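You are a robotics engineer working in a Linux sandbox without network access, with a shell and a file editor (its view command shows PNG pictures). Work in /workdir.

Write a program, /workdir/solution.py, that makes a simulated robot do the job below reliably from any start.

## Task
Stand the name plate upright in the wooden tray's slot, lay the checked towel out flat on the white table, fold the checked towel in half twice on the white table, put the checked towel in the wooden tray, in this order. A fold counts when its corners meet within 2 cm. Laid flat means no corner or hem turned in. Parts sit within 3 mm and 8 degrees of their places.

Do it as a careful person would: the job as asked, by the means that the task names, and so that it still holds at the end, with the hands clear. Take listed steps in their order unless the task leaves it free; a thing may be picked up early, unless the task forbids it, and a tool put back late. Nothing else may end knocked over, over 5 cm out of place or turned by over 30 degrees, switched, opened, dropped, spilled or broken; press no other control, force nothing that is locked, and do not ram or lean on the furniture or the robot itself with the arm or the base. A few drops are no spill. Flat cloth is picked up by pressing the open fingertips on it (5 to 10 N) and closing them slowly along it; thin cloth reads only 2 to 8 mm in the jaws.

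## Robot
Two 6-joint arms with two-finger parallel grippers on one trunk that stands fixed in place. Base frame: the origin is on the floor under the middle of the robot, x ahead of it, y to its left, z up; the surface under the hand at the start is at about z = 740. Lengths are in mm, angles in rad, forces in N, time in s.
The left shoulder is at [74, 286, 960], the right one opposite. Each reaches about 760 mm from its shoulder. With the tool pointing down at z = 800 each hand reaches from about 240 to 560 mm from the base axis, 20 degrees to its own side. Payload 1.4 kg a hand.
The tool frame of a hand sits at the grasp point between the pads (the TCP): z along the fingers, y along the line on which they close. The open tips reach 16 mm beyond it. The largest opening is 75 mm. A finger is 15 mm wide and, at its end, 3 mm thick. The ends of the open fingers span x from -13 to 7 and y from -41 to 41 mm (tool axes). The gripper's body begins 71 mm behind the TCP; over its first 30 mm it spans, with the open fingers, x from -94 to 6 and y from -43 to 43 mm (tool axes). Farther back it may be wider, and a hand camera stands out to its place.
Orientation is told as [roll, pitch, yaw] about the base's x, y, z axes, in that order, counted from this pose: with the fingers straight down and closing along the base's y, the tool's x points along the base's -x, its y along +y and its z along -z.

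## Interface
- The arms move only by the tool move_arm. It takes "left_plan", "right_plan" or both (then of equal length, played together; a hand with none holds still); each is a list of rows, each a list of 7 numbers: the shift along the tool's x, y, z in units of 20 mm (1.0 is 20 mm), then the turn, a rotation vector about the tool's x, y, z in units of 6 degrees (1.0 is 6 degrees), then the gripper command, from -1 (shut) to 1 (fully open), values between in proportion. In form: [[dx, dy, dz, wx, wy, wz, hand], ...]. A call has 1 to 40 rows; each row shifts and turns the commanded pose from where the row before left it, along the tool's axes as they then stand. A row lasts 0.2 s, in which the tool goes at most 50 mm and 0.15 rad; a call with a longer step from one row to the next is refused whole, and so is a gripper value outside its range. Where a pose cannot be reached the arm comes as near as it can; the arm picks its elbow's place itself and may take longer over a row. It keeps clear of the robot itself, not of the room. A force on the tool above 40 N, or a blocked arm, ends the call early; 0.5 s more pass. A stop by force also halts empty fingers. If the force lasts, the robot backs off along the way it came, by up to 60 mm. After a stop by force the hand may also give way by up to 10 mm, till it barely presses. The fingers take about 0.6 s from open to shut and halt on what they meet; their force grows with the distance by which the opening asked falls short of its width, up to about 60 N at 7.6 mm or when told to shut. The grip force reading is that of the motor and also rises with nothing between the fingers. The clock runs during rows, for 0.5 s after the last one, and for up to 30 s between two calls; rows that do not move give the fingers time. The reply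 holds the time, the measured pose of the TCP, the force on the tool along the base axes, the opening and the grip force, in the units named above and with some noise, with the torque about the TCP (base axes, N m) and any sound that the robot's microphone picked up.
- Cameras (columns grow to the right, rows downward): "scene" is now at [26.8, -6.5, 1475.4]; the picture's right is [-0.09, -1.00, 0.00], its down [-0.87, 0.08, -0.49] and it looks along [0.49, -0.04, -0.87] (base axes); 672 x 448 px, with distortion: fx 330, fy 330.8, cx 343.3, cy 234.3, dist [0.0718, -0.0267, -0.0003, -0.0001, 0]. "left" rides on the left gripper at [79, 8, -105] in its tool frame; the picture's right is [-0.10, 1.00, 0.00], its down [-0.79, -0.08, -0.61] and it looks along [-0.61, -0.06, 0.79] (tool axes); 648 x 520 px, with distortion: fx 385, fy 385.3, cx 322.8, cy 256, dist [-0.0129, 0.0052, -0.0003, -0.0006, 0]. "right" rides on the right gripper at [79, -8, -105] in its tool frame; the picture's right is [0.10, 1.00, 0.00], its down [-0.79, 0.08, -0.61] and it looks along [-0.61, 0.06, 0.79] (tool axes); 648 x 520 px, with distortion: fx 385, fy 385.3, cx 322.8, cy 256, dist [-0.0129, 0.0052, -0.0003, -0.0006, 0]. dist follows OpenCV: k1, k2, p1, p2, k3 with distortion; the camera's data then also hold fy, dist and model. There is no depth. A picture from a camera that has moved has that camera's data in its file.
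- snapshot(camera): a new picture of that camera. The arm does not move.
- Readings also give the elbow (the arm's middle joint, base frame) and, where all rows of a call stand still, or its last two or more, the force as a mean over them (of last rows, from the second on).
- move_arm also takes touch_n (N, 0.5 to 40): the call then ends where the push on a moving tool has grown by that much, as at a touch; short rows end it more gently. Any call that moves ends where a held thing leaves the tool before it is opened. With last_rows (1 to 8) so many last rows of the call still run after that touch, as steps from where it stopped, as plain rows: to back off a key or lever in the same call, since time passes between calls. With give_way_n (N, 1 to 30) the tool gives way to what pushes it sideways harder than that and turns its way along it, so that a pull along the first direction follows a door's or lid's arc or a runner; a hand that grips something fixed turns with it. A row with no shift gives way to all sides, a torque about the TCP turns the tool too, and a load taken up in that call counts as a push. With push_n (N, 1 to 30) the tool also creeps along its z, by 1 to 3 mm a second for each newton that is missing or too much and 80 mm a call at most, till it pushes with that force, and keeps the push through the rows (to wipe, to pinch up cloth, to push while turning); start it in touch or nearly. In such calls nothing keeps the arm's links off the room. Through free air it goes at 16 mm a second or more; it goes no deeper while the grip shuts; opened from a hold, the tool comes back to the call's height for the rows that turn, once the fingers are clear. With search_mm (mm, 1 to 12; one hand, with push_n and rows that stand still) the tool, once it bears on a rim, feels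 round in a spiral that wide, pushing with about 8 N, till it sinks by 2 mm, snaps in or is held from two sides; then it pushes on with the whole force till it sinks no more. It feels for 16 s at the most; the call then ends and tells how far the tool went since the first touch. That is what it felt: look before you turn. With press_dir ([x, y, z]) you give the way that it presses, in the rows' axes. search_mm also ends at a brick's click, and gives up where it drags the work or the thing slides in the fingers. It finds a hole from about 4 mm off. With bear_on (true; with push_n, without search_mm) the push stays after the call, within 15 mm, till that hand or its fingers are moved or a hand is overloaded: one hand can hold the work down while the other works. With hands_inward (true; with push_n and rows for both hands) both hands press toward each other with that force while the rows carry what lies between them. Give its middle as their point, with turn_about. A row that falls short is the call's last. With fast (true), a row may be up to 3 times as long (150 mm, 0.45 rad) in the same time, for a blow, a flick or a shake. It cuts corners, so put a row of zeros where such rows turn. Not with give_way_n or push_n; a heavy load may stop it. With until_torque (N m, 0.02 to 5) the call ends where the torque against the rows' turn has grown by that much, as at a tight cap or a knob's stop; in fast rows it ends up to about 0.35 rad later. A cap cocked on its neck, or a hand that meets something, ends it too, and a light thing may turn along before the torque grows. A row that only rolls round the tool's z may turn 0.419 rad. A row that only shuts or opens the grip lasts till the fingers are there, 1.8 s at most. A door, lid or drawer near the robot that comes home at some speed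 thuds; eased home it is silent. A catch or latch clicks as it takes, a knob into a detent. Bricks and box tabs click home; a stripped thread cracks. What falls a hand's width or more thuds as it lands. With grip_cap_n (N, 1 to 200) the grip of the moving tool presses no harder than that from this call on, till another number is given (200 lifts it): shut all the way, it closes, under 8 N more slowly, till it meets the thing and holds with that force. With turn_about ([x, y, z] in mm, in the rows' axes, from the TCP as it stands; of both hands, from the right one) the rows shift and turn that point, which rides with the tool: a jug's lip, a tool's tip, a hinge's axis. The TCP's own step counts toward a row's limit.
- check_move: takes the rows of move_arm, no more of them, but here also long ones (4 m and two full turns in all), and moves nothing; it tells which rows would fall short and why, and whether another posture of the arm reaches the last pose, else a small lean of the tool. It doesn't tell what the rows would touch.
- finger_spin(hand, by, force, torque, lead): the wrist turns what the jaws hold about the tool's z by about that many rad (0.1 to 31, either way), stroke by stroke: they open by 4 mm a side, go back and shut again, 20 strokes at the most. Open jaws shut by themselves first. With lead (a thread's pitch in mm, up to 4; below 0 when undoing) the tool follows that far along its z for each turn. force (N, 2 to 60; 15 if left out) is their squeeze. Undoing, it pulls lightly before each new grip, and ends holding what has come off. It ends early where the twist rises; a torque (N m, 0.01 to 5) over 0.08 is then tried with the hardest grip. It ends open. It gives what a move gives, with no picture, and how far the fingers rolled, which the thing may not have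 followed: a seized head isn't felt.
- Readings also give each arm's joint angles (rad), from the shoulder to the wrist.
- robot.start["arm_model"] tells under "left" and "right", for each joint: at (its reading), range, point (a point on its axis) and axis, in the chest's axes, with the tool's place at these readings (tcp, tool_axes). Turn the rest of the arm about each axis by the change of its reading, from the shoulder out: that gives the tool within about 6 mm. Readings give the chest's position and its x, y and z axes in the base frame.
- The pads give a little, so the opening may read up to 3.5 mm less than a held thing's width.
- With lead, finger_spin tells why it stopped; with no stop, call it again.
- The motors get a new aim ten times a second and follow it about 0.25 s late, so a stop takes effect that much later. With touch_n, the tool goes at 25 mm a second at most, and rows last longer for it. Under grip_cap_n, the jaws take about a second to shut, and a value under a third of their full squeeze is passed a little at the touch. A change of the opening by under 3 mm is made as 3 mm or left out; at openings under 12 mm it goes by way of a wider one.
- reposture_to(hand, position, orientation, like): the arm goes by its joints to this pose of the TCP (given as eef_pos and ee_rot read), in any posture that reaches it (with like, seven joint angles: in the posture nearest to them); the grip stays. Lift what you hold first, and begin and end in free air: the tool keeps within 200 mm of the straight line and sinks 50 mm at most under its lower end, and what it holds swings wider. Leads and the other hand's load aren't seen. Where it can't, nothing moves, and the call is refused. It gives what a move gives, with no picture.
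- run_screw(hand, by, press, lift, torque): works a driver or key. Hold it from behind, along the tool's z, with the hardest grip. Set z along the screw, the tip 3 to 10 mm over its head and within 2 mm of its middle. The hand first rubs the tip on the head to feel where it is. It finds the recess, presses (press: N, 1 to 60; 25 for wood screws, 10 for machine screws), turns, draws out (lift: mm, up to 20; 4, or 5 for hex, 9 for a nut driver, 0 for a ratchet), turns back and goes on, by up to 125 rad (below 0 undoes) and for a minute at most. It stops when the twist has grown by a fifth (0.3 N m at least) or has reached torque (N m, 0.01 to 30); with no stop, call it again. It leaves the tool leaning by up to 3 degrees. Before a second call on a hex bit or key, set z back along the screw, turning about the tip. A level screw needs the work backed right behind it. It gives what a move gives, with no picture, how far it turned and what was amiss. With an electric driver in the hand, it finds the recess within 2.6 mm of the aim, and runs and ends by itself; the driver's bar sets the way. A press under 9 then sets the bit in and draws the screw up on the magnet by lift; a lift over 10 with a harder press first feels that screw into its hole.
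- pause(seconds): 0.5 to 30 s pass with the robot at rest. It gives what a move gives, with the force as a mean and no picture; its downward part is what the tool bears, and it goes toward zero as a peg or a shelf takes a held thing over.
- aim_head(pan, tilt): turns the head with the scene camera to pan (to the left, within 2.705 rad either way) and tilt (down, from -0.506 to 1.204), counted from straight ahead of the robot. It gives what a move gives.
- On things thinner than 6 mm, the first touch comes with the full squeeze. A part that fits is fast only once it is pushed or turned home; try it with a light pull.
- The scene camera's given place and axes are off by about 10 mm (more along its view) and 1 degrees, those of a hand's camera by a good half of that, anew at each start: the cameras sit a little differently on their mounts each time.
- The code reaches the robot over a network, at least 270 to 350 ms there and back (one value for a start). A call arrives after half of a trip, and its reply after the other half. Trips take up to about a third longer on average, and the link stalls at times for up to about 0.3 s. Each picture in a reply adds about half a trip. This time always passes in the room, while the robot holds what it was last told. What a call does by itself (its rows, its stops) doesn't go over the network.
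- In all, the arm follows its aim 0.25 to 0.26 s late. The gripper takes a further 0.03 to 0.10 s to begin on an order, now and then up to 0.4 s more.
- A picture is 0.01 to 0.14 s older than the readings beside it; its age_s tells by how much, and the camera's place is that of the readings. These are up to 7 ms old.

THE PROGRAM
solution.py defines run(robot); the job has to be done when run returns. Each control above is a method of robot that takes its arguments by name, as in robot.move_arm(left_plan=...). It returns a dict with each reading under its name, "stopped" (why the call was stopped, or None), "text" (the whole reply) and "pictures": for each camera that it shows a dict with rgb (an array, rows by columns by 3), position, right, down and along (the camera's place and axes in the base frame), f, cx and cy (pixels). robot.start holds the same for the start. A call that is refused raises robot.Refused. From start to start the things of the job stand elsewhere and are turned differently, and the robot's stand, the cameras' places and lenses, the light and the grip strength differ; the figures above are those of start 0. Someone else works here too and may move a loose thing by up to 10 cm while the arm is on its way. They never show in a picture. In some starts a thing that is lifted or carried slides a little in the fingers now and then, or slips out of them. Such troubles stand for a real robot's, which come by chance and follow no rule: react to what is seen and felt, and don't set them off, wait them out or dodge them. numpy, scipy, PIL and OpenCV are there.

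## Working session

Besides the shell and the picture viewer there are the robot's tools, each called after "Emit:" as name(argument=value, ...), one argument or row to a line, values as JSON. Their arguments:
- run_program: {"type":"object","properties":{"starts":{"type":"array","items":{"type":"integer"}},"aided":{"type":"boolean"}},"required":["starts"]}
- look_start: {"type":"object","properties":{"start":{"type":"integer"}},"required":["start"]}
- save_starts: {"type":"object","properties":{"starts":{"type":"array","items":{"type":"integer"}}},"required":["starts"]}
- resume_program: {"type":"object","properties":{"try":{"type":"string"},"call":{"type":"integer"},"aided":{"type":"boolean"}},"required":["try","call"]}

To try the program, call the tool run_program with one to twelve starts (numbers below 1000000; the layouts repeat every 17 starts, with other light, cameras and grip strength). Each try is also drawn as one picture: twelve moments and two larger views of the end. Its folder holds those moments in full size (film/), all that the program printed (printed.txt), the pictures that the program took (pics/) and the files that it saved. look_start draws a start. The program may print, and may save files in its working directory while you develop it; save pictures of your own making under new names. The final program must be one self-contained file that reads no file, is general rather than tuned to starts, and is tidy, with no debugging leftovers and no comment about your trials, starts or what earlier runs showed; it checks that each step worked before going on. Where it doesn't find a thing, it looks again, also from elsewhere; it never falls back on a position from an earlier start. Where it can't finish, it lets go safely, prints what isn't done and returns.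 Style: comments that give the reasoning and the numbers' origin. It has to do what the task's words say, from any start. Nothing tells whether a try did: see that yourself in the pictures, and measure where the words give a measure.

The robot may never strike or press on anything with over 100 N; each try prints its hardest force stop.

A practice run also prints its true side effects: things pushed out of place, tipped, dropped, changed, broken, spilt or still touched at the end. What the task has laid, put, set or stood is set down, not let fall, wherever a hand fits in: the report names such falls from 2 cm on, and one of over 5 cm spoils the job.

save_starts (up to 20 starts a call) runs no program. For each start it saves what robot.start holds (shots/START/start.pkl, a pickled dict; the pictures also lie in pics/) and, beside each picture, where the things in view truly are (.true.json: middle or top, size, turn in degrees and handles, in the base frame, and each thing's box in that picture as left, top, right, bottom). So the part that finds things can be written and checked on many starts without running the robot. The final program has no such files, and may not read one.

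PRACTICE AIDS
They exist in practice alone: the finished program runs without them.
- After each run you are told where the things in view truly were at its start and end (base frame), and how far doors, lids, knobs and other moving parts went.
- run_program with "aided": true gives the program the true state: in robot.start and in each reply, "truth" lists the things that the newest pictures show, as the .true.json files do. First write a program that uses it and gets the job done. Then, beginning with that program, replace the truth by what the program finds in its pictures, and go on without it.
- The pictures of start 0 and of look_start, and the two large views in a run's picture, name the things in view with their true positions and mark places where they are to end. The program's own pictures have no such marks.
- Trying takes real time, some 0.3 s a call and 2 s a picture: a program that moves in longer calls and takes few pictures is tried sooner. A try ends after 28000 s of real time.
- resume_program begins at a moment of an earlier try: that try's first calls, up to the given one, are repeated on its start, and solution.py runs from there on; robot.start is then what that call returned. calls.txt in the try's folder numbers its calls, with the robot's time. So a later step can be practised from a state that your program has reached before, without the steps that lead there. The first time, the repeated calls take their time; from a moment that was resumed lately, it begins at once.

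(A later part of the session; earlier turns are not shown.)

```bash
cd /workdir; ls; wc -l src/*.py
```

```text
__pycache__
core0.py
exp.py
exp_cloth.py
exp_plate.py
expc.py
pics
runs
shots
solution.py
src
start0
tmp
tools
   391 src/a_core.py
   163 src/b_tray.py
   154 src/c_plate.py
   268 src/d_towel.py
    91 src/dev.py
   311 src/j_job.py
   262 src/k_cloth.py
   270 src/l_flat.py
    70 src/m_fold.py
  1980 total
```

```bash
cd /workdir; cat src/a_core.py
```

```text
from collections import namedtuple

import numpy as np
import cv2
from scipy import ndimage, optimize
from scipy.spatial.transform import Rotation

HANDS = ("left", "right")
SIDE = {"left": 1.0, "right": -1.0}
OTHER = {"left": "right", "right": "left"}
UP = np.array([0.0, 0.0, 1.0])
TABLE_Z = 740.0                       # given height of the work surface
TIP = 16.0                            # the fingertips reach this far beyond the TCP
OPEN_MM = 75.0
DOWN = np.diag([-1.0, 1.0, -1.0])     # tool axes at roll = pitch = yaw = 0
HAND_HULL = np.array([(x, y, z) for y in (-50, 50) for x, z in ((-94, -71), (6, -71), (50, -90), (100, -100))])  # body, camera


class Trouble(Exception):
    """A step cannot be done."""


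# ---------------------------------------------------------------- geometry

def vec(*v):
    return np.array(v, float)


def norm(v):
    return float(np.linalg.norm(v))


def unit(v):
    return np.asarray(v, float) / max(norm(v), 1e-9)


def at_height(p, z):
    return vec(p[0], p[1], z)


def heading(v):
    return float(np.arctan2(v[1], v[0]))


def along(angle):
    return vec(np.cos(angle), np.sin(angle), 0.0)


def wrap(angle, period=2 * np.pi):
    return (angle + period / 2) % period - period / 2


def rot(v):
    return Rotation.from_rotvec(v).as_matrix()


def rotvec(R):
    return Rotation.from_matrix(R).as_rotvec()


def tool_down(yaw, lean=0.0, roll=0.0):
    """Fingers down with the hand camera looking toward yaw; lean swings the fingertips
    that way (about the closing line), roll swings them to the left of it."""
    cy, sy, cl, sl, cr, sr = np.cos(yaw), np.sin(yaw), np.cos(lean), np.sin(lean), np.cos(roll), np.sin(roll)
    return (np.array([[cy, -sy, 0], [sy, cy, 0], [0, 0, 1]]) @ np.array([[cl, 0, -sl], [0, 1, 0], [sl, 0, cl]])
            @ np.array([[1, 0, 0], [0, cr, -sr], [0, sr, cr]]) @ DOWN)


# ---------------------------------------------------------------- arm kinematics

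class Arm:
    """Closed-form kinematics; the lengths and limits are taken from the robot's arm_model.
    Joints here: azimuth, shoulder, elbow, wrist pitch, wrist side tilt, roll."""

    def __init__(self, model, chest):
        point, axis = np.array(model["point"]) + chest, np.array(model["axis"])
        at, limits = np.array(model["at"]), np.array(model["range"])
        self.base = at_height(point[0], point[1][2])
        self.offset = norm(point[1] - self.base)
        self.upper, self.fore = norm(point[3] - point[1]), norm(point[4] - point[3])
        self.crank = at[1] + at[3] - np.arccos((point[4] - point[3])[2] / self.fore)
        wrist = point[6] + axis[6] * ((point[5] - point[6]) @ axis[6])
        self.link = norm(wrist - point[4])
        self.tcp = np.array(model["tool_axes"]) @ (np.array(model["tcp"]) + chest - wrist)
        self.limits = np.array([[-2.5, 2.5], limits[1], limits[3], limits[4],
                                limits[5] - np.pi / 2, limits[6]])
        self.error = np.zeros(6)
        self.floor = lambda points: TABLE_Z          # how high the things under these points are

    def points(self, q):
        """Shoulder, elbow, wrist pitch joint and wrist centre."""
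        out = along(q[0])
        pts = [self.base + self.offset * out]
        for length, a in ((self.upper, q[1]), (self.fore, q[1] + q[2] - self.crank),
                          (self.link, q[1] + q[2] + q[3])):
            pts.append(pts[-1] + length * (out * np.sin(a) + UP * np.cos(a)))
        return pts

    def pose(self, q):
        R = self.axes(q[0], q[1] + q[2] + q[3], q[4], q[5])
        return self.points(q)[3] + R @ self.tcp, R

    @staticmethod
    def axes(azimuth, pitch, side, roll):
        return rot(UP * azimuth) @ Rotation.from_euler("YXZ", [pitch, side, roll]).as_matrix()

    def angles(self, p, R):
        """The inverse of axes."""
        azimuth = heading(p - R @ self.tcp - self.base)
        c, s = np.cos(azimuth), np.sin(azimuth)
        M = np.array([[c, s, 0], [-s, c, 0], [0, 0, 1]]) @ R
        return vec(azimuth, np.arctan2(M[0, 2], M[2, 2]) % (2 * np.pi),
                   -np.arcsin(np.clip(M[1, 2], -1, 1)), np.arctan2(M[1, 0], M[1, 1]))

    def true(self, p, R, sign=1.0):
        """Where the hand is when it reads (p, R): each joint's reading is off by a steady angle."""
        q = self.joints(p, R)
        return (p, R) if q is None else self.pose(q + sign * self.error)

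    def read(self, p, R):
        return self.true(p, R, -1.0)

    def joints(self, p, R):
        """The elbow-up solution, or None beyond the arm's length."""
        w = p - R @ self.tcp - self.base
        azimuth, pitch, side, roll = self.angles(p, R)
        r = np.hypot(w[0], w[1]) - self.offset - self.link * np.sin(pitch)
        z = w[2] - self.link * np.cos(pitch)
        bend = (r * r + z * z - self.upper ** 2 - self.fore ** 2) / (2 * self.upper * self.fore)
        if abs(bend) >= 1:
            return None
        bend = np.arccos(bend)
        shoulder = np.arctan2(r, z) - np.arctan2(self.fore * np.sin(bend), self.upper + self.fore * np.cos(bend))
        elbow = bend + self.crank
        return vec(azimuth, shoulder, elbow, pitch - shoulder - elbow, side, roll)

    def margin(self, p, R):
        """Rad left to the nearest joint limit; a nearly straight elbow counts as one."""
        q = self.joints(p, R)
        if q is None:
            return -1.0
        q = q - self.error
        return float(min((q - self.limits[:, 0]).min(), (self.limits[:, 1] - q).min(),
                         q[2] - self.crank - 0.3))

    def fits(self, p, R, margin=0.1):
        hull = p + HAND_HULL @ R.T
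        return (hull[:, 2] - self.floor(hull)).min() > 12 and self.margin(p, R) > margin

    def reach(self, tip, yaw, lean=0.0, on_table=False, slew=90):
        """The pose with the fingertips at tip that is nearest to the wished lean and yaw, slew degrees off at the
        most. On the table both tips must be level, and beyond 38 degrees of lean the camera would touch."""
        leans = np.arange(-22, 39, 4) if on_table else np.arange(-10, 91, 8)
        rolls = [0] if on_table else np.arange(-60, 61, 10)
        grid = np.radians([(t, l, r) for t in np.arange(-slew, slew + 1, 5 if on_table else 10) for l in leans for r in rolls])
        grid = np.vstack([[0, lean, 0], grid])
        cost = (9 if on_table else 1) * grid[:, 0] ** 2 + (grid[:, 1] - lean) ** 2 + 1.5 * grid[:, 2] ** 2
        for turn, tilt, roll in grid[np.argsort(cost, kind="stable")]:
            R = tool_down(yaw + turn, tilt, roll)
            p = tip - TIP * R[:, 2]
            if self.fits(p, R) and (not on_table or self.margin(p + 60 * UP, R) > 0.05):
                return p, R
        return None

    def hold(self, tip, yaw, lean=0.0):
        """The same for a hand that carries cloth. It gains reach by swinging its fingers away from the
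        robot, if possible about the base's y, which doesn't twist a hem held between both hands."""
        outward = heading(tip - self.base)
        grid = np.array([(tilt, share * outward, turn) for tilt in np.radians(np.arange(-35, 100, 5))
                         for share in (0, 0.35, 0.7, 1) for turn in np.radians(np.arange(-180, 180, 15))])
        cost = 0.3 * grid[:, 0] ** 2 + 2 * (grid[:, 1] * np.sin(grid[:, 0])) ** 2 + grid[:, 2] ** 2
        for tilt, way, turn in grid[np.argsort(cost, kind="stable")]:
            R = rot(tilt * along(way - np.pi / 2)) @ tool_down(yaw + turn, lean)
            p = tip - TIP * R[:, 2]
            if self.fits(p, R, 0.12):
                return p, R
        return None


# ---------------------------------------------------------------- cameras

class View:
    """A picture with the pinhole model of its camera (R: right, down, along as columns)."""

    def __init__(self, picture, camera="scene"):
        self.camera, self.tool, self.opening = camera, None, OPEN_MM
        self.rgb = np.ascontiguousarray(picture["rgb"][:, :, :3]).astype(np.uint8)
        self.K = np.array([[picture["f"], 0, picture["cx"]],
                           [0, picture.get("fy", picture["f"]), picture["cy"]], [0, 0, 1.0]])
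        self.dist = np.array(picture.get("dist", np.zeros(5)), float)
        axes = np.array([picture["right"], picture["down"], picture["along"]], float).T
        self.R = Rotation.from_matrix(axes).as_matrix()
        self.p = np.array(picture["position"], float)
        self.given = self.p, self.R

    def hues(self, blur=0.8):
        """log(R/G) and log(G/B): shadows hardly change these."""
        f = cv2.GaussianBlur(self.rgb.astype(np.float32), (0, 0), blur) + 4
        return np.log(f[..., 0] / f[..., 1]), np.log(f[..., 1] / f[..., 2])

    def hidden(self):
        """The pixels that a hand camera's own fingers and gripper cover, with a margin."""
        mask = np.zeros(self.rgb.shape[:2], np.uint8)
        if self.tool is not None:
            p, R = self.tool
            for side in (-1, 1):
                finger = [(x, side * (self.opening / 2 + y), z) for x, y, z in
                          ((7, 0, 16), (7, 3, 16), (-13, 0, 16), (7, 27, -50), (-50, 0, -60), (7, 0, -75), (7, 20, -75))]
                cv2.fillConvexPoly(mask, cv2.convexHull(self.project(p + finger @ R.T).astype(np.int32)), 1)
            mask[int(self.project(p + R @ vec(6, 0, -64))[1]):] = 1
        return cv2.dilate(mask, np.ones((13, 13), np.uint8)) > 0

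    def inside(self, pixels, margin=0):
        rows, columns = self.rgb.shape[:2]
        return ((pixels >= margin) & (pixels <= vec(columns - 1, rows - 1) - margin)).all(-1)

    def project(self, points):
        points = np.asarray(points, float)
        c = (points - self.p) @ self.R
        depth = np.maximum(c[..., 2], 1e-3)
        x, y = c[..., 0] / depth, c[..., 1] / depth
        r2 = np.minimum(x * x + y * y, 2.2)       # the lens polynomial holds only within the picture
        k1, k2, p1, p2, k3 = self.dist[:5]
        gain = 1 + r2 * (k1 + r2 * (k2 + r2 * k3))
        u = x * gain + 2 * p1 * x * y + p2 * (r2 + 2 * x * x)
        v = y * gain + p1 * (r2 + 2 * y * y) + 2 * p2 * x * y
        return np.stack([self.K[0, 0] * u + self.K[0, 2], self.K[1, 1] * v + self.K[1, 2]], -1)

    def rays(self, pixels):
        pixels = np.asarray(pixels, float)
        flat = cv2.undistortPoints(pixels.reshape(-1, 1, 2), self.K, self.dist).reshape(-1, 2)
        d = np.c_[flat, np.ones(len(flat))] @ self.R.T
        return (d / np.linalg.norm(d, axis=1, keepdims=True)).reshape(pixels.shape[:-1] + (3,))

    def on_level(self, pixels, z):
        d = self.rays(pixels)
        return self.p + d * ((z - self.p[2]) / np.minimum(d[..., 2], -1e-3))[..., None]


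# ---------------------------------------------------------------- motion

ROW_MM, ROW_RAD = 20.0, np.radians(6.0)      # the units of a move_arm row


class Body:
    """Moves the arms to poses in the base frame. Rows are relative, so the commanded pose
    (aim) is kept here; it differs from the measured one when a hand presses on something."""

    def __init__(self, robot):
        self.robot, self.now = robot, robot.start
        chest = np.array(self.now["chest position"], float)
        self.arm = {h: Arm(robot.start["arm_model"][h], chest) for h in HANDS}
        self.grip = {h: 1.0 for h in HANDS}
        self.told = {h: self.reading(h) for h in HANDS}
        self.mount = {camera: np.zeros(6) for camera in ("scene",) + HANDS}    # shift and turn, camera axes
        self.seat = {}                                                         # hand cameras, tool axes
        for hand in HANDS:
            view, (p, R) = View(robot.start["pictures"][hand]), self.reading(hand)
            self.seat[hand] = R.T @ (view.p - p), R.T @ view.R

    def reading(self, hand):
        R = Rotation.from_euler("xyz", self.now[hand + "_ee_rot"]).as_matrix() @ DOWN
        return np.array(self.now[hand + "_eef_pos"], float), R

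    def pose(self, hand):
        return self.arm[hand].true(*self.reading(hand))

    def aim(self, hand):
        return self.arm[hand].true(*self.told[hand])

    def tip(self, hand):
        p, R = self.pose(hand)
        return p + TIP * R[:, 2]

    def width(self, hand):
        return float(self.now[hand + "_grip_width"])

    def look(self, camera):
        view = View(self.robot.snapshot(camera=camera)["pictures"][camera], camera)
        if camera in HANDS:
            view.opening = self.width(camera)
        return self.correct(view)

    def correct(self, view):
        """Puts the view's camera where it truly is; a hand's view also gets the tool's pose."""
        p, R = view.given
        if view.camera in HANDS:
            shift, turn = self.seat[view.camera]
            view.tool = self.arm[view.camera].true(p - R @ turn.T @ shift, R @ turn.T)
            p, R = view.tool[0] + view.tool[1] @ shift, view.tool[1] @ turn
        mount = self.mount[view.camera]
        view.p, view.R = p + R @ mount[:3], R @ rot(mount[3:])
        return view

    def play(self, paths, **options):
        """paths: for each hand a list of (position, axes, grip), one for each row."""
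        count = max(len(path) for path in paths.values())
        paths = {h: [(*self.arm[h].read(p, R), grip) for p, R, grip in path] for h, path in paths.items()}
        plans, last = {h: [] for h in paths}, dict(self.told)
        for k in range(count):
            ends = {h: path[min(k, len(path) - 1)] for h, path in paths.items()}
            parts = max(max(norm(p - last[h][0]) / 49, norm(rotvec(last[h][1].T @ R)) / 0.148)
                        for h, (p, R, _) in ends.items())       # a row goes 50 mm and 0.15 rad at the most
            parts /= 3 if options.get("fast") else 1
            for hand, (*end, grip) in ends.items():
                for p, R in self.route(hand, last[hand], end, int(parts) + 1, False):
                    p0, R0 = last[hand]
                    row = np.r_[R0.T @ (p - p0) / ROW_MM, rotvec(R0.T @ R) / ROW_RAD, np.clip(grip, -1, 1)]
                    plans[hand].append([float(x) for x in row])
                    last[hand] = p, R
        for first in range(0, max(map(len, plans.values())), 40):
            part = {hand + "_plan": rows[first:first + 40] for hand, rows in plans.items()}
            self.now = self.robot.move_arm(**part, **options)
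            for hand in plans:
                self.grip[hand] = part[hand + "_plan"][-1][6]
            if self.now["stopped"]:
                break
        stopped = self.now["stopped"]
        for hand, path in paths.items():
            p, R = self.reading(hand)
            astray = norm(p - path[-1][0]) > 35 or norm(rotvec(R.T @ path[-1][1])) > 0.12
            self.told[hand] = (p, R) if self.now["stopped"] or astray else path[-1][:2]
            stopped = stopped or (astray and "fell short")
        return stopped

    def settle(self, hands):
        """For hands in free air. A row that falls a little short ends its call unnoticed, and all later
        rows are off by as much; friction alone leaves 7 mm and 1.2 degrees. An absolute move sets that right."""
        for hand in hands:
            (p, R), (aim, axes) = self.reading(hand), self.told[hand]
            if norm(p - aim) > 9 or norm(rotvec(R.T @ axes)) > 0.025:
                print("  settle", hand[0], "%.0f %.1f" % (norm(p - aim), np.degrees(norm(rotvec(R.T @ axes)))))
                try:
                    self.now = self.robot.reposture_to(
                        hand=hand, position=aim.tolist(), like=list(self.now[hand + "_joint angles"]),
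                        orientation=Rotation.from_matrix(axes @ DOWN).as_euler("xyz").tolist())
                except self.robot.Refused:
                    self.told[hand] = p, R

    def route(self, hand, start, goal, count, by_joints):
        """count poses from start to goal, on a straight line or evenly in the joints."""
        arm = self.arm[hand]
        steps = np.arange(1, count + 1) / count
        if by_joints:
            q0, q1 = arm.joints(*start), arm.joints(*goal)
            if q0 is not None and q1 is not None:
                return [arm.pose(q0 + s * (q1 - q0)) for s in steps]
        turn = rotvec(start[1].T @ goal[1])
        return [(start[0] + s * (goal[0] - start[0]), start[1] @ rot(s * turn)) for s in steps]

    def move(self, goals, step=40.0, by_joints=False, grip=None, rest=0, **options):
        """goals: for each hand a pose or a list of poses, passed together, at step mm a row."""
        goals = {h: g if isinstance(g, list) else [g] for h, g in goals.items()}
        last = {h: self.aim(h) for h in goals}
        paths = {h: [] for h in goals}
        for k in range(max(len(g) for g in goals.values())):
            ends = {h: g[min(k, len(g) - 1)] for h, g in goals.items()}
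            count = 1
            while True:
                legs = {h: self.route(h, last[h], ends[h], count, by_joints) for h in goals}
                over = max(max(norm(b[0] - a[0]) / step, norm(rotvec(a[1].T @ b[1])) / 0.14)
                           for h, leg in legs.items() for a, b in zip([last[h]] + leg, leg))
                if over <= 1.0:
                    break
                count = max(count + 1, int(count * over))
            for h, leg in legs.items():
                paths[h] += [(p, R, self.grip[h] if grip is None else grip) for p, R in leg]
            last = ends
        return self.play({h: path + path[-1:] * rest for h, path in paths.items()}, **options)

    def approach(self, hand, goal, back, distances):
        """Nears goal by way of these distances along back. Friction leaves the hand a few mm off its aim,
        by a lag that changes little while no joint turns back; each step makes up for most of the lag read."""
        self.move({hand: (goal[0] + distances[0] * back, goal[1])}, step=6, rest=1)
        for before, distance in zip(distances, distances[1:]):
            (p, R), (aim, axes) = self.pose(hand), self.aim(hand)
            lag = goal[0] + before * back - p
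            self.move({hand: (aim + 0.75 * lag + (distance - before) * back, goal[1] @ R.T @ axes)}, step=6, rest=1)

    def jaws(self, hands, grip, rows=4, rest=2, **options):
        """Brings the fingers to grip over that many rows while the arms stand still."""
        paths = {}
        for hand in hands:
            values = list(np.linspace(self.grip[hand], grip, rows + 1)[1:]) + [grip] * rest
            paths[hand] = [(*self.aim(hand), g) for g in values]
        return self.play(paths, **options)


def opening(mm):
    """The gripper command for that opening."""
    return 2.0 * mm / OPEN_MM - 1.0
```

```bash
cd /workdir; cat src/d_towel.py
```

```text
# ---------------------------------------------------------------- seeing the table and the towel

TABLE_SIZE = vec(590, 1070)       # as measured, like the towel's size
CHECK = 20.0                      # the towel is 22 by 16 checks
TOWEL = vec(440, 320)
CLOTH_Z = TABLE_Z + 1.5
RES = 2.0                         # mm a pixel in top views, about the scene camera's resolution


def level_grid(low, high):
    x, y = np.meshgrid(np.arange(low[0], high[0], RES), np.arange(low[1], high[1], RES), indexing="ij")
    return np.stack([x, y, np.full_like(x, CLOTH_Z)], -1)


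def find_table(view, tray):
    """The table top's (low, high) corners. It stands square to the robot, so each edge is a line with a
    gradient nearly all along it. The stand hides the near edge, which follows from the depth."""
    grid = level_grid((200, -1100), (1100, 1100))
    x, y = grid[:, 0, 0], grid[0, :, 1]
    red, yellow = view.hues(0.5)
    layers = [sample(image, view.project(grid)) for image in (np.log(view.rgb[..., 1] + np.float32(10)), 3 * red, 3 * yellow)]

    def edges(axis, part):
        slopes = [ndimage.gaussian_filter(layer, np.roll((2, 6), axis), order=np.roll((1, 0), axis)) for layer in layers]
        return np.percentile(np.linalg.norm(slopes, axis=0)[part], 20, axis=1 - axis)

    back = edges(0, np.s_[:, np.abs(y - tray[1] + np.sign(tray[1]) * 250) < 300]) * (np.abs(x - tray[0] - 300) < 180)
    far = x[np.argmax(back > 0.7 * back.max())]
    sides = edges(1, (x > far - 400) & (x < far - 15))
    pairs = sides * np.interp(y + TABLE_SIZE[1], y, ndimage.maximum_filter1d(sides, 21), right=0)
    right = y[np.argmax(pairs * (np.abs(y + TABLE_SIZE[1] / 2 - tray[1]) < TABLE_SIZE[1] / 2 - 70))]
    return vec(far - TABLE_SIZE[0], right), vec(far, right + TABLE_SIZE[1])


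class Top:
    """The table from above, in units of the towel's red ink; the white checks look like the table."""

    def __init__(self, view, table, tray):
        self.low = table[0] - 30
        grid = level_grid(self.low, table[1] + 30)
        self.points, pixels = grid[..., :2], view.project(grid)
        behind = view.on_level(pixels, RIM_Z + 30)
        on_tray = [(np.abs(into(tray, p)) < TRAY_HALF + (25, 8)).all(-1) for p in (grid, behind)]
        self.seen = (view.inside(pixels, 2) & (sample(view.hidden().astype(np.float32), pixels) < 0.5) &
                     (sample(view.rgb[..., 0], pixels) > 28) & ~on_tray[0] & ~on_tray[1] &
                     ((self.points > table[0] - 5) & (self.points < table[1] + 5)).all(-1))
        red = sample(view.hues(0.5)[0], pixels)
        # Against the table, log(R/G) measures 0.27 more on pink checks and 0.93 more on red ones.
        ink = np.interp(red - np.percentile(red[self.seen], 20), (0.03, 0.27, 0.5, 0.93), (0, 1, 1.5, 2))
        self.ink = (ink * self.seen).astype(np.float32)
        self.cloth = self.outline()

    def outline(self):
        """The patch that holds the most red checks, with the white ones filled in."""
        inked = cv2.morphologyEx((self.ink > 0.7).astype(np.uint8), cv2.MORPH_OPEN, np.ones((3, 3), np.uint8))
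        closed = cv2.morphologyEx(inked, cv2.MORPH_CLOSE, cv2.getStructuringElement(cv2.MORPH_ELLIPSE, (21, 21)))
        labels, _ = ndimage.label(ndimage.binary_fill_holes(closed))
        reds = np.bincount(labels.ravel(), ((self.ink > 1.6) & (labels > 0)).ravel())
        return (labels == reds.argmax()) & (reds.max() > 100)

    def share(self):
        return self.cloth.sum() * RES ** 2 / TOWEL.prod()

    def at(self, points, image=None):
        image = self.ink if image is None else image.astype(np.float32)
        return sample(image, ((points - self.low) / RES)[..., ::-1])

    def inner(self, depth):
        """The points that lie at least that deep inside the outline."""
        return self.points[cv2.distanceTransform(self.cloth.astype(np.uint8), cv2.DIST_L2, 5) * RES >= depth]

    def bare(self, clearance):
        """The points with nothing but table that far round them."""
        free = (self.seen & ~self.cloth).astype(np.uint8)
        return self.points[cv2.distanceTransform(free, cv2.DIST_L2, 5) * RES >= clearance]

    def offset(self, other, point, guess, radius, reach):
        """Where the cloth that lies round point here lies in the other view: the shift, within reach of
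        guess, and how alike the two then look (0 to 1)."""
        half, more = int(radius / RES), int(reach / RES)
        patch, window = (point + cells((-n, -n), (n + 1, n + 1)) * RES for n in (half, half + more))
        ours, weight = self.at(patch), self.at(patch, self.seen) * (np.linalg.norm(patch - point, axis=-1) < radius)
        theirs, seen = other.at(window + guess), other.at(window + guess, other.seen)
        sums = [cv2.matchTemplate(np.float32(a * seen), np.float32(b * weight), cv2.TM_CCORR)
                for a, b in ((theirs, ours), (theirs ** 2, 1), (1, ours ** 2))]
        likeness = sums[0] / np.sqrt(np.maximum(sums[1] * sums[2], 1.0))
        best = np.array(np.unravel_index(likeness.argmax(), likeness.shape))
        print("   offset", guess + (best - more) * RES, "%.2f" % likeness.max(), radius)
        return guess + (best - more) * RES, likeness.max()

    def within(self, tip, reach):
        """The point that lies deepest in the outline within reach of tip: at a corner, on its bisector."""
        depth = cv2.distanceTransform(self.cloth.astype(np.uint8), cv2.DIST_L2, 5)
        depth[np.linalg.norm(self.points - tip, axis=-1) > reach] = 0
        return self.points.reshape(-1, 2)[depth.argmax()] if depth.max() > 0 else tip

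    def ends(self, worth, count):
        """The points of the towel, 90 mm or more apart, for which worth, a function of points, is highest."""
        points, found = self.inner(1), []
        while len(points) and len(found) < count:
            found.append(points[np.argmax(worth(points))])
            points = points[np.linalg.norm(points - found[-1], axis=1) > 90]
        return found

    def grain(self, point):
        """The heading of the threads round point, to a quarter turn: the checks' edges run along them."""
        slopes = as_complex(np.stack(np.gradient(ndimage.gaussian_filter(self.ink, 1)), -1))
        slopes = slopes[self.seen & (np.linalg.norm(self.points - point, axis=-1) < 35)]
        return float(np.angle((np.abs(slopes) * np.exp(4j * np.angle(slopes))).sum()) / 4)

    def reds(self):
        """The middles of the red checks."""
        smooth = ndimage.gaussian_filter(self.ink, 4 / RES)
        peaks = self.points[(smooth == ndimage.maximum_filter(smooth, 9)) & (smooth > 1.35) & self.cloth]
        if not len(peaks):
            return peaks
        around = np.mgrid[-14:15:2, -14:15:2].reshape(2, -1).T
        around = around[np.linalg.norm(around, axis=1) < 15]
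        for _ in range(3):
            weights = np.clip(self.at(peaks[:, None] + around) - 1.2, 1e-3, 0.5)
            peaks = peaks + weights @ around / weights.sum(1, keepdims=True)
        return peaks

    def sheets(self, reds=None):
        """The open parts of the towel, the largest first. Each starts from two red checks, if possible with a third at a right angle."""
        reds = self.reds() if reds is None else reds
        z = as_complex(reds)
        seeds, found, used = [], [], set()
        for i, j in zip(*np.nonzero(np.abs(np.abs(z - z[:, None]) - 2 * CHECK) < 5)):
            step = z[j] - z[i]
            seeds.append((abs(abs(step) - 2 * CHECK) + min(np.abs(z - z[i] - 1j * step).min(), 8), i, np.angle(step)))
        for _, i, angle in sorted(seeds):
            if i not in used:
                found.append(Sheet(self, reds, i, angle))
                used.update(found[-1].members)
        found.sort(key=lambda sheet: -len(sheet.members))
        return [sheet for k, sheet in enumerate(found)
                if all(np.isin(sheet.members, larger.members).mean() < 0.5 for larger in found[:k])]


def as_complex(points):
    return np.asarray(points, float) @ (1, 1j)


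def cells(low, high):
    return np.mgrid[low[0]:high[0], low[1]:high[1]].transpose(1, 2, 0)


def on_towel(points):
    return ((points > 0) & (points < TOWEL)).all(-1)


def worst(errors):
    return np.sqrt(np.mean(np.sort(errors)[..., -3:] ** 2, -1))


Corner = namedtuple("Corner", "flaw frame")       # frame: (x, y, yaw), with the cloth in its first quadrant
CORNERS = [vec(x * TOWEL[0], y * TOWEL[1], k * np.pi / 2) for k, (x, y) in enumerate(((0, 0), (1, 0), (1, 1), (0, 1)))]
ROUND_CORNER = (cells((-1, -1), (3, 3)).reshape(-1, 2) + 0.5) * CHECK      # 3 by 3 checks and the table next to them
CLEAN = 0.36        # a corner that lies flat has a flaw of 0.05 to 0.3, one with a check missing over 0.55


class Sheet:
    """An open part of the towel, followed from red check to red check. Places on the cloth are
    counted in mm from corner 0, with x along a long hem."""

    def __init__(self, top, reds, seed, angle):
        self.top, self.turn = top, np.exp(1j * angle)
        self.members, self.on_cloth, self.on_table = [seed], np.zeros((1, 2)), reds[[seed]]
        steps = 2 * CHECK * np.array([(1, 0), (0, 1), (-1, 0), (0, -1)])
        while True:
            nexts, joined = np.unique((self.on_cloth[:, None] + steps).reshape(-1, 2), axis=0, return_counts=True)
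            misses = as_complex(reds) - as_complex(self.place(nexts))[:, None]
            back = as_complex(self.on_table)[np.linalg.norm(nexts[:, None] - self.on_cloth, axis=-1).argmin(1)]
            misses /= np.exp(1j * np.angle(back - as_complex(self.place(nexts)) + 1e-9))[:, None]
            # A ridge brings the next check nearer, but hardly takes it aside.
            gaps = np.hypot(misses.real / np.where(misses.real > 0, 2.5, 1), misses.imag) / np.minimum(joined, 1.5)[:, None]
            gaps[:, self.members] = gaps[np.isin(as_complex(nexts), as_complex(self.on_cloth))] = np.inf
            fits = gaps.min(1) < min(gaps.min() + 1.5, 5.5)       # the surest ones first
            if not fits.any():
                break
            self.members += list(gaps.argmin(1)[fits])
            self.on_cloth, self.on_table = np.vstack([self.on_cloth, nexts[fits]]), reds[self.members]
        self.find_hems()
        self.corners = [Corner(worst(self.errors(out_of(corner, ROUND_CORNER), ROUND_CORNER.min(1) > 0)),
                               self.frames(corner[:2]) + (0, 0, corner[2])) for corner in CORNERS]

    def frames(self, points):
        """Where these places of the cloth lie and how it is turned there: a rigid fit to the checks near each."""
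        m, z, q = as_complex(self.on_cloth), as_complex(self.on_table), as_complex(points)[..., None]
        squares = np.abs(q - m) ** 2
        wide, close = (np.exp((squares.min(-1, keepdims=True) - squares) / (2 * s * s)) for s in (70, 25))
        wide, close = wide / wide.sum(-1, keepdims=True), close / close.sum(-1, keepdims=True)
        turn = (wide * (z - (wide @ z)[..., None]) * np.conj(m - (wide @ m)[..., None])).sum(-1) + 20 * self.turn
        place = close @ z + turn / np.abs(turn) * (q[..., 0] - close @ m)
        return np.stack([place.real, place.imag, np.angle(turn)], -1)

    def place(self, points):
        return self.frames(points)[..., :2]

    def pattern(self, points):
        """Two sets of stripes add up to 0 (white), 1 (pink) or 2 (red)."""
        return (np.abs(wrap(points - self.on_cloth[0], 2 * CHECK)) < CHECK / 2).sum(-1)

    def find_hems(self):
        """Lays the towel's rectangle at the place that looks most like a corner and takes in most checks."""
        options = []
        for turn in np.arange(4) * np.pi / 2:
            tips = (self.on_cloth[:, None] - out_of(vec(0, 0, turn), (cells((0, 0), (2, 2)) + 0.5) * CHECK).reshape(-1, 2))
            tips = tips.reshape(-1, 2)
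            flaws = worst(self.errors(tips[:, None] + out_of(vec(0, 0, turn), ROUND_CORNER), ROUND_CORNER.min(1) > 0))
            for k in np.argsort(flaws)[:4]:
                for frame in (np.r_[tips[k], turn], np.r_[out_of(np.r_[tips[k], turn], (TOWEL[1], 0)), turn + np.pi / 2]):
                    checks = into(frame, self.on_cloth)       # in doubt, the hem that shows more is the long one
                    options.append((on_towel(checks).sum() - 30 * min(flaws[k], 0.5) - flaws[k] + np.ptp(checks[:, 0]) / 1e4, frame))
        frame = max(options, key=lambda option: option[0])[1]
        self.on_cloth, self.turn = into(frame, self.on_cloth).round(), self.turn * np.exp(1j * frame[2])

    def errors(self, points, inside):
        """How far the ink at these places is from the expected one; a check that is missing is off by 1 or 2."""
        places = self.place(points)
        return np.where(self.top.at(places, self.top.seen) > 0.5,
                        np.abs(self.top.at(places) - self.pattern(points) * inside), 0.6)

    def faults(self):
        """For each of the towel's checks, whether it is not where it belongs."""
        checks = (cells((0, 0), np.int32(TOWEL / CHECK)) + 0.5) * CHECK
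        return self.errors(checks, 1) > 0.6

    def insets(self, k):
        """How far from its two ends the hem that starts at corner k first lies open for three checks, on bare table."""
        count = int(TOWEL[k % 2] / CHECK)
        checks = (cells((0, -1), (count, 3)) + 0.5) * CHECK
        good = (self.errors(out_of(CORNERS[k], checks), checks[..., 1] > 0) < 0.6).all(1)
        starts = np.flatnonzero(np.convolve(good, np.ones(3), "valid") == 3)
        return CHECK * (vec(starts[0], count - 3 - starts[-1]) if len(starts) else vec(count, count))

    def scale(self):
        """How large a mm of flat cloth shows, along and across: the camera's calibration leaves about 2 percent."""
        steps, runs = self.on_cloth[:, None] - self.on_cloth, np.linalg.norm(self.on_table[:, None] - self.on_table, axis=-1)
        return vec(*(np.median(np.r_[runs[(steps == step).all(-1)] / (2 * CHECK), 1.0]) for step in 2 * CHECK * np.eye(2)))

    def slack(self):
        """By how much the shortest of the four hems is too short: ridges take that up."""
        tips = np.array([corner.frame[:2] for corner in self.corners])
        return float(np.max(np.tile(TOWEL * self.scale(), 2) - np.linalg.norm(np.roll(tips, -1, 0) - tips, axis=1)))

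    def white_corner(self):
        return int(np.argmin([self.pattern(out_of(corner, (CHECK / 2, CHECK / 2))) for corner in CORNERS]))

    def tip_ink(self, k, close, shift):
        """How much ink a close view shows at the tip of corner k, against the same piece of each hem two checks on."""
        tip, shares = cells((2, -4), (16, 5)).reshape(-1, 2) * 2 + 1.0, []
        for order in (1, -1):
            pieces = (out_of(CORNERS[k], (tip + (on, 0))[:, ::order]) for on in (0, 2 * CHECK))
            ours, usual = (close.at(self.place(piece) + shift).sum() for piece in pieces)
            shares.append(ours / max(usual, 10))
        print("   nick", k, "%.2f %.2f" % tuple(shares))
        return np.mean(shares)

    def outline(self):
        """The frame (x, y, yaw) in the middle of all that shows ink, and its size along and across the checks."""
        frame = self.frames(self.on_cloth.mean(0))
        points = into(frame, self.top.points[self.top.cloth & (self.top.ink > 0.6)])
        low, high = np.percentile(points, (0.2, 99.8), axis=0)
        return np.r_[out_of(frame, (low + high) / 2), frame[2]], (high - low + RES) / self.scale()
```

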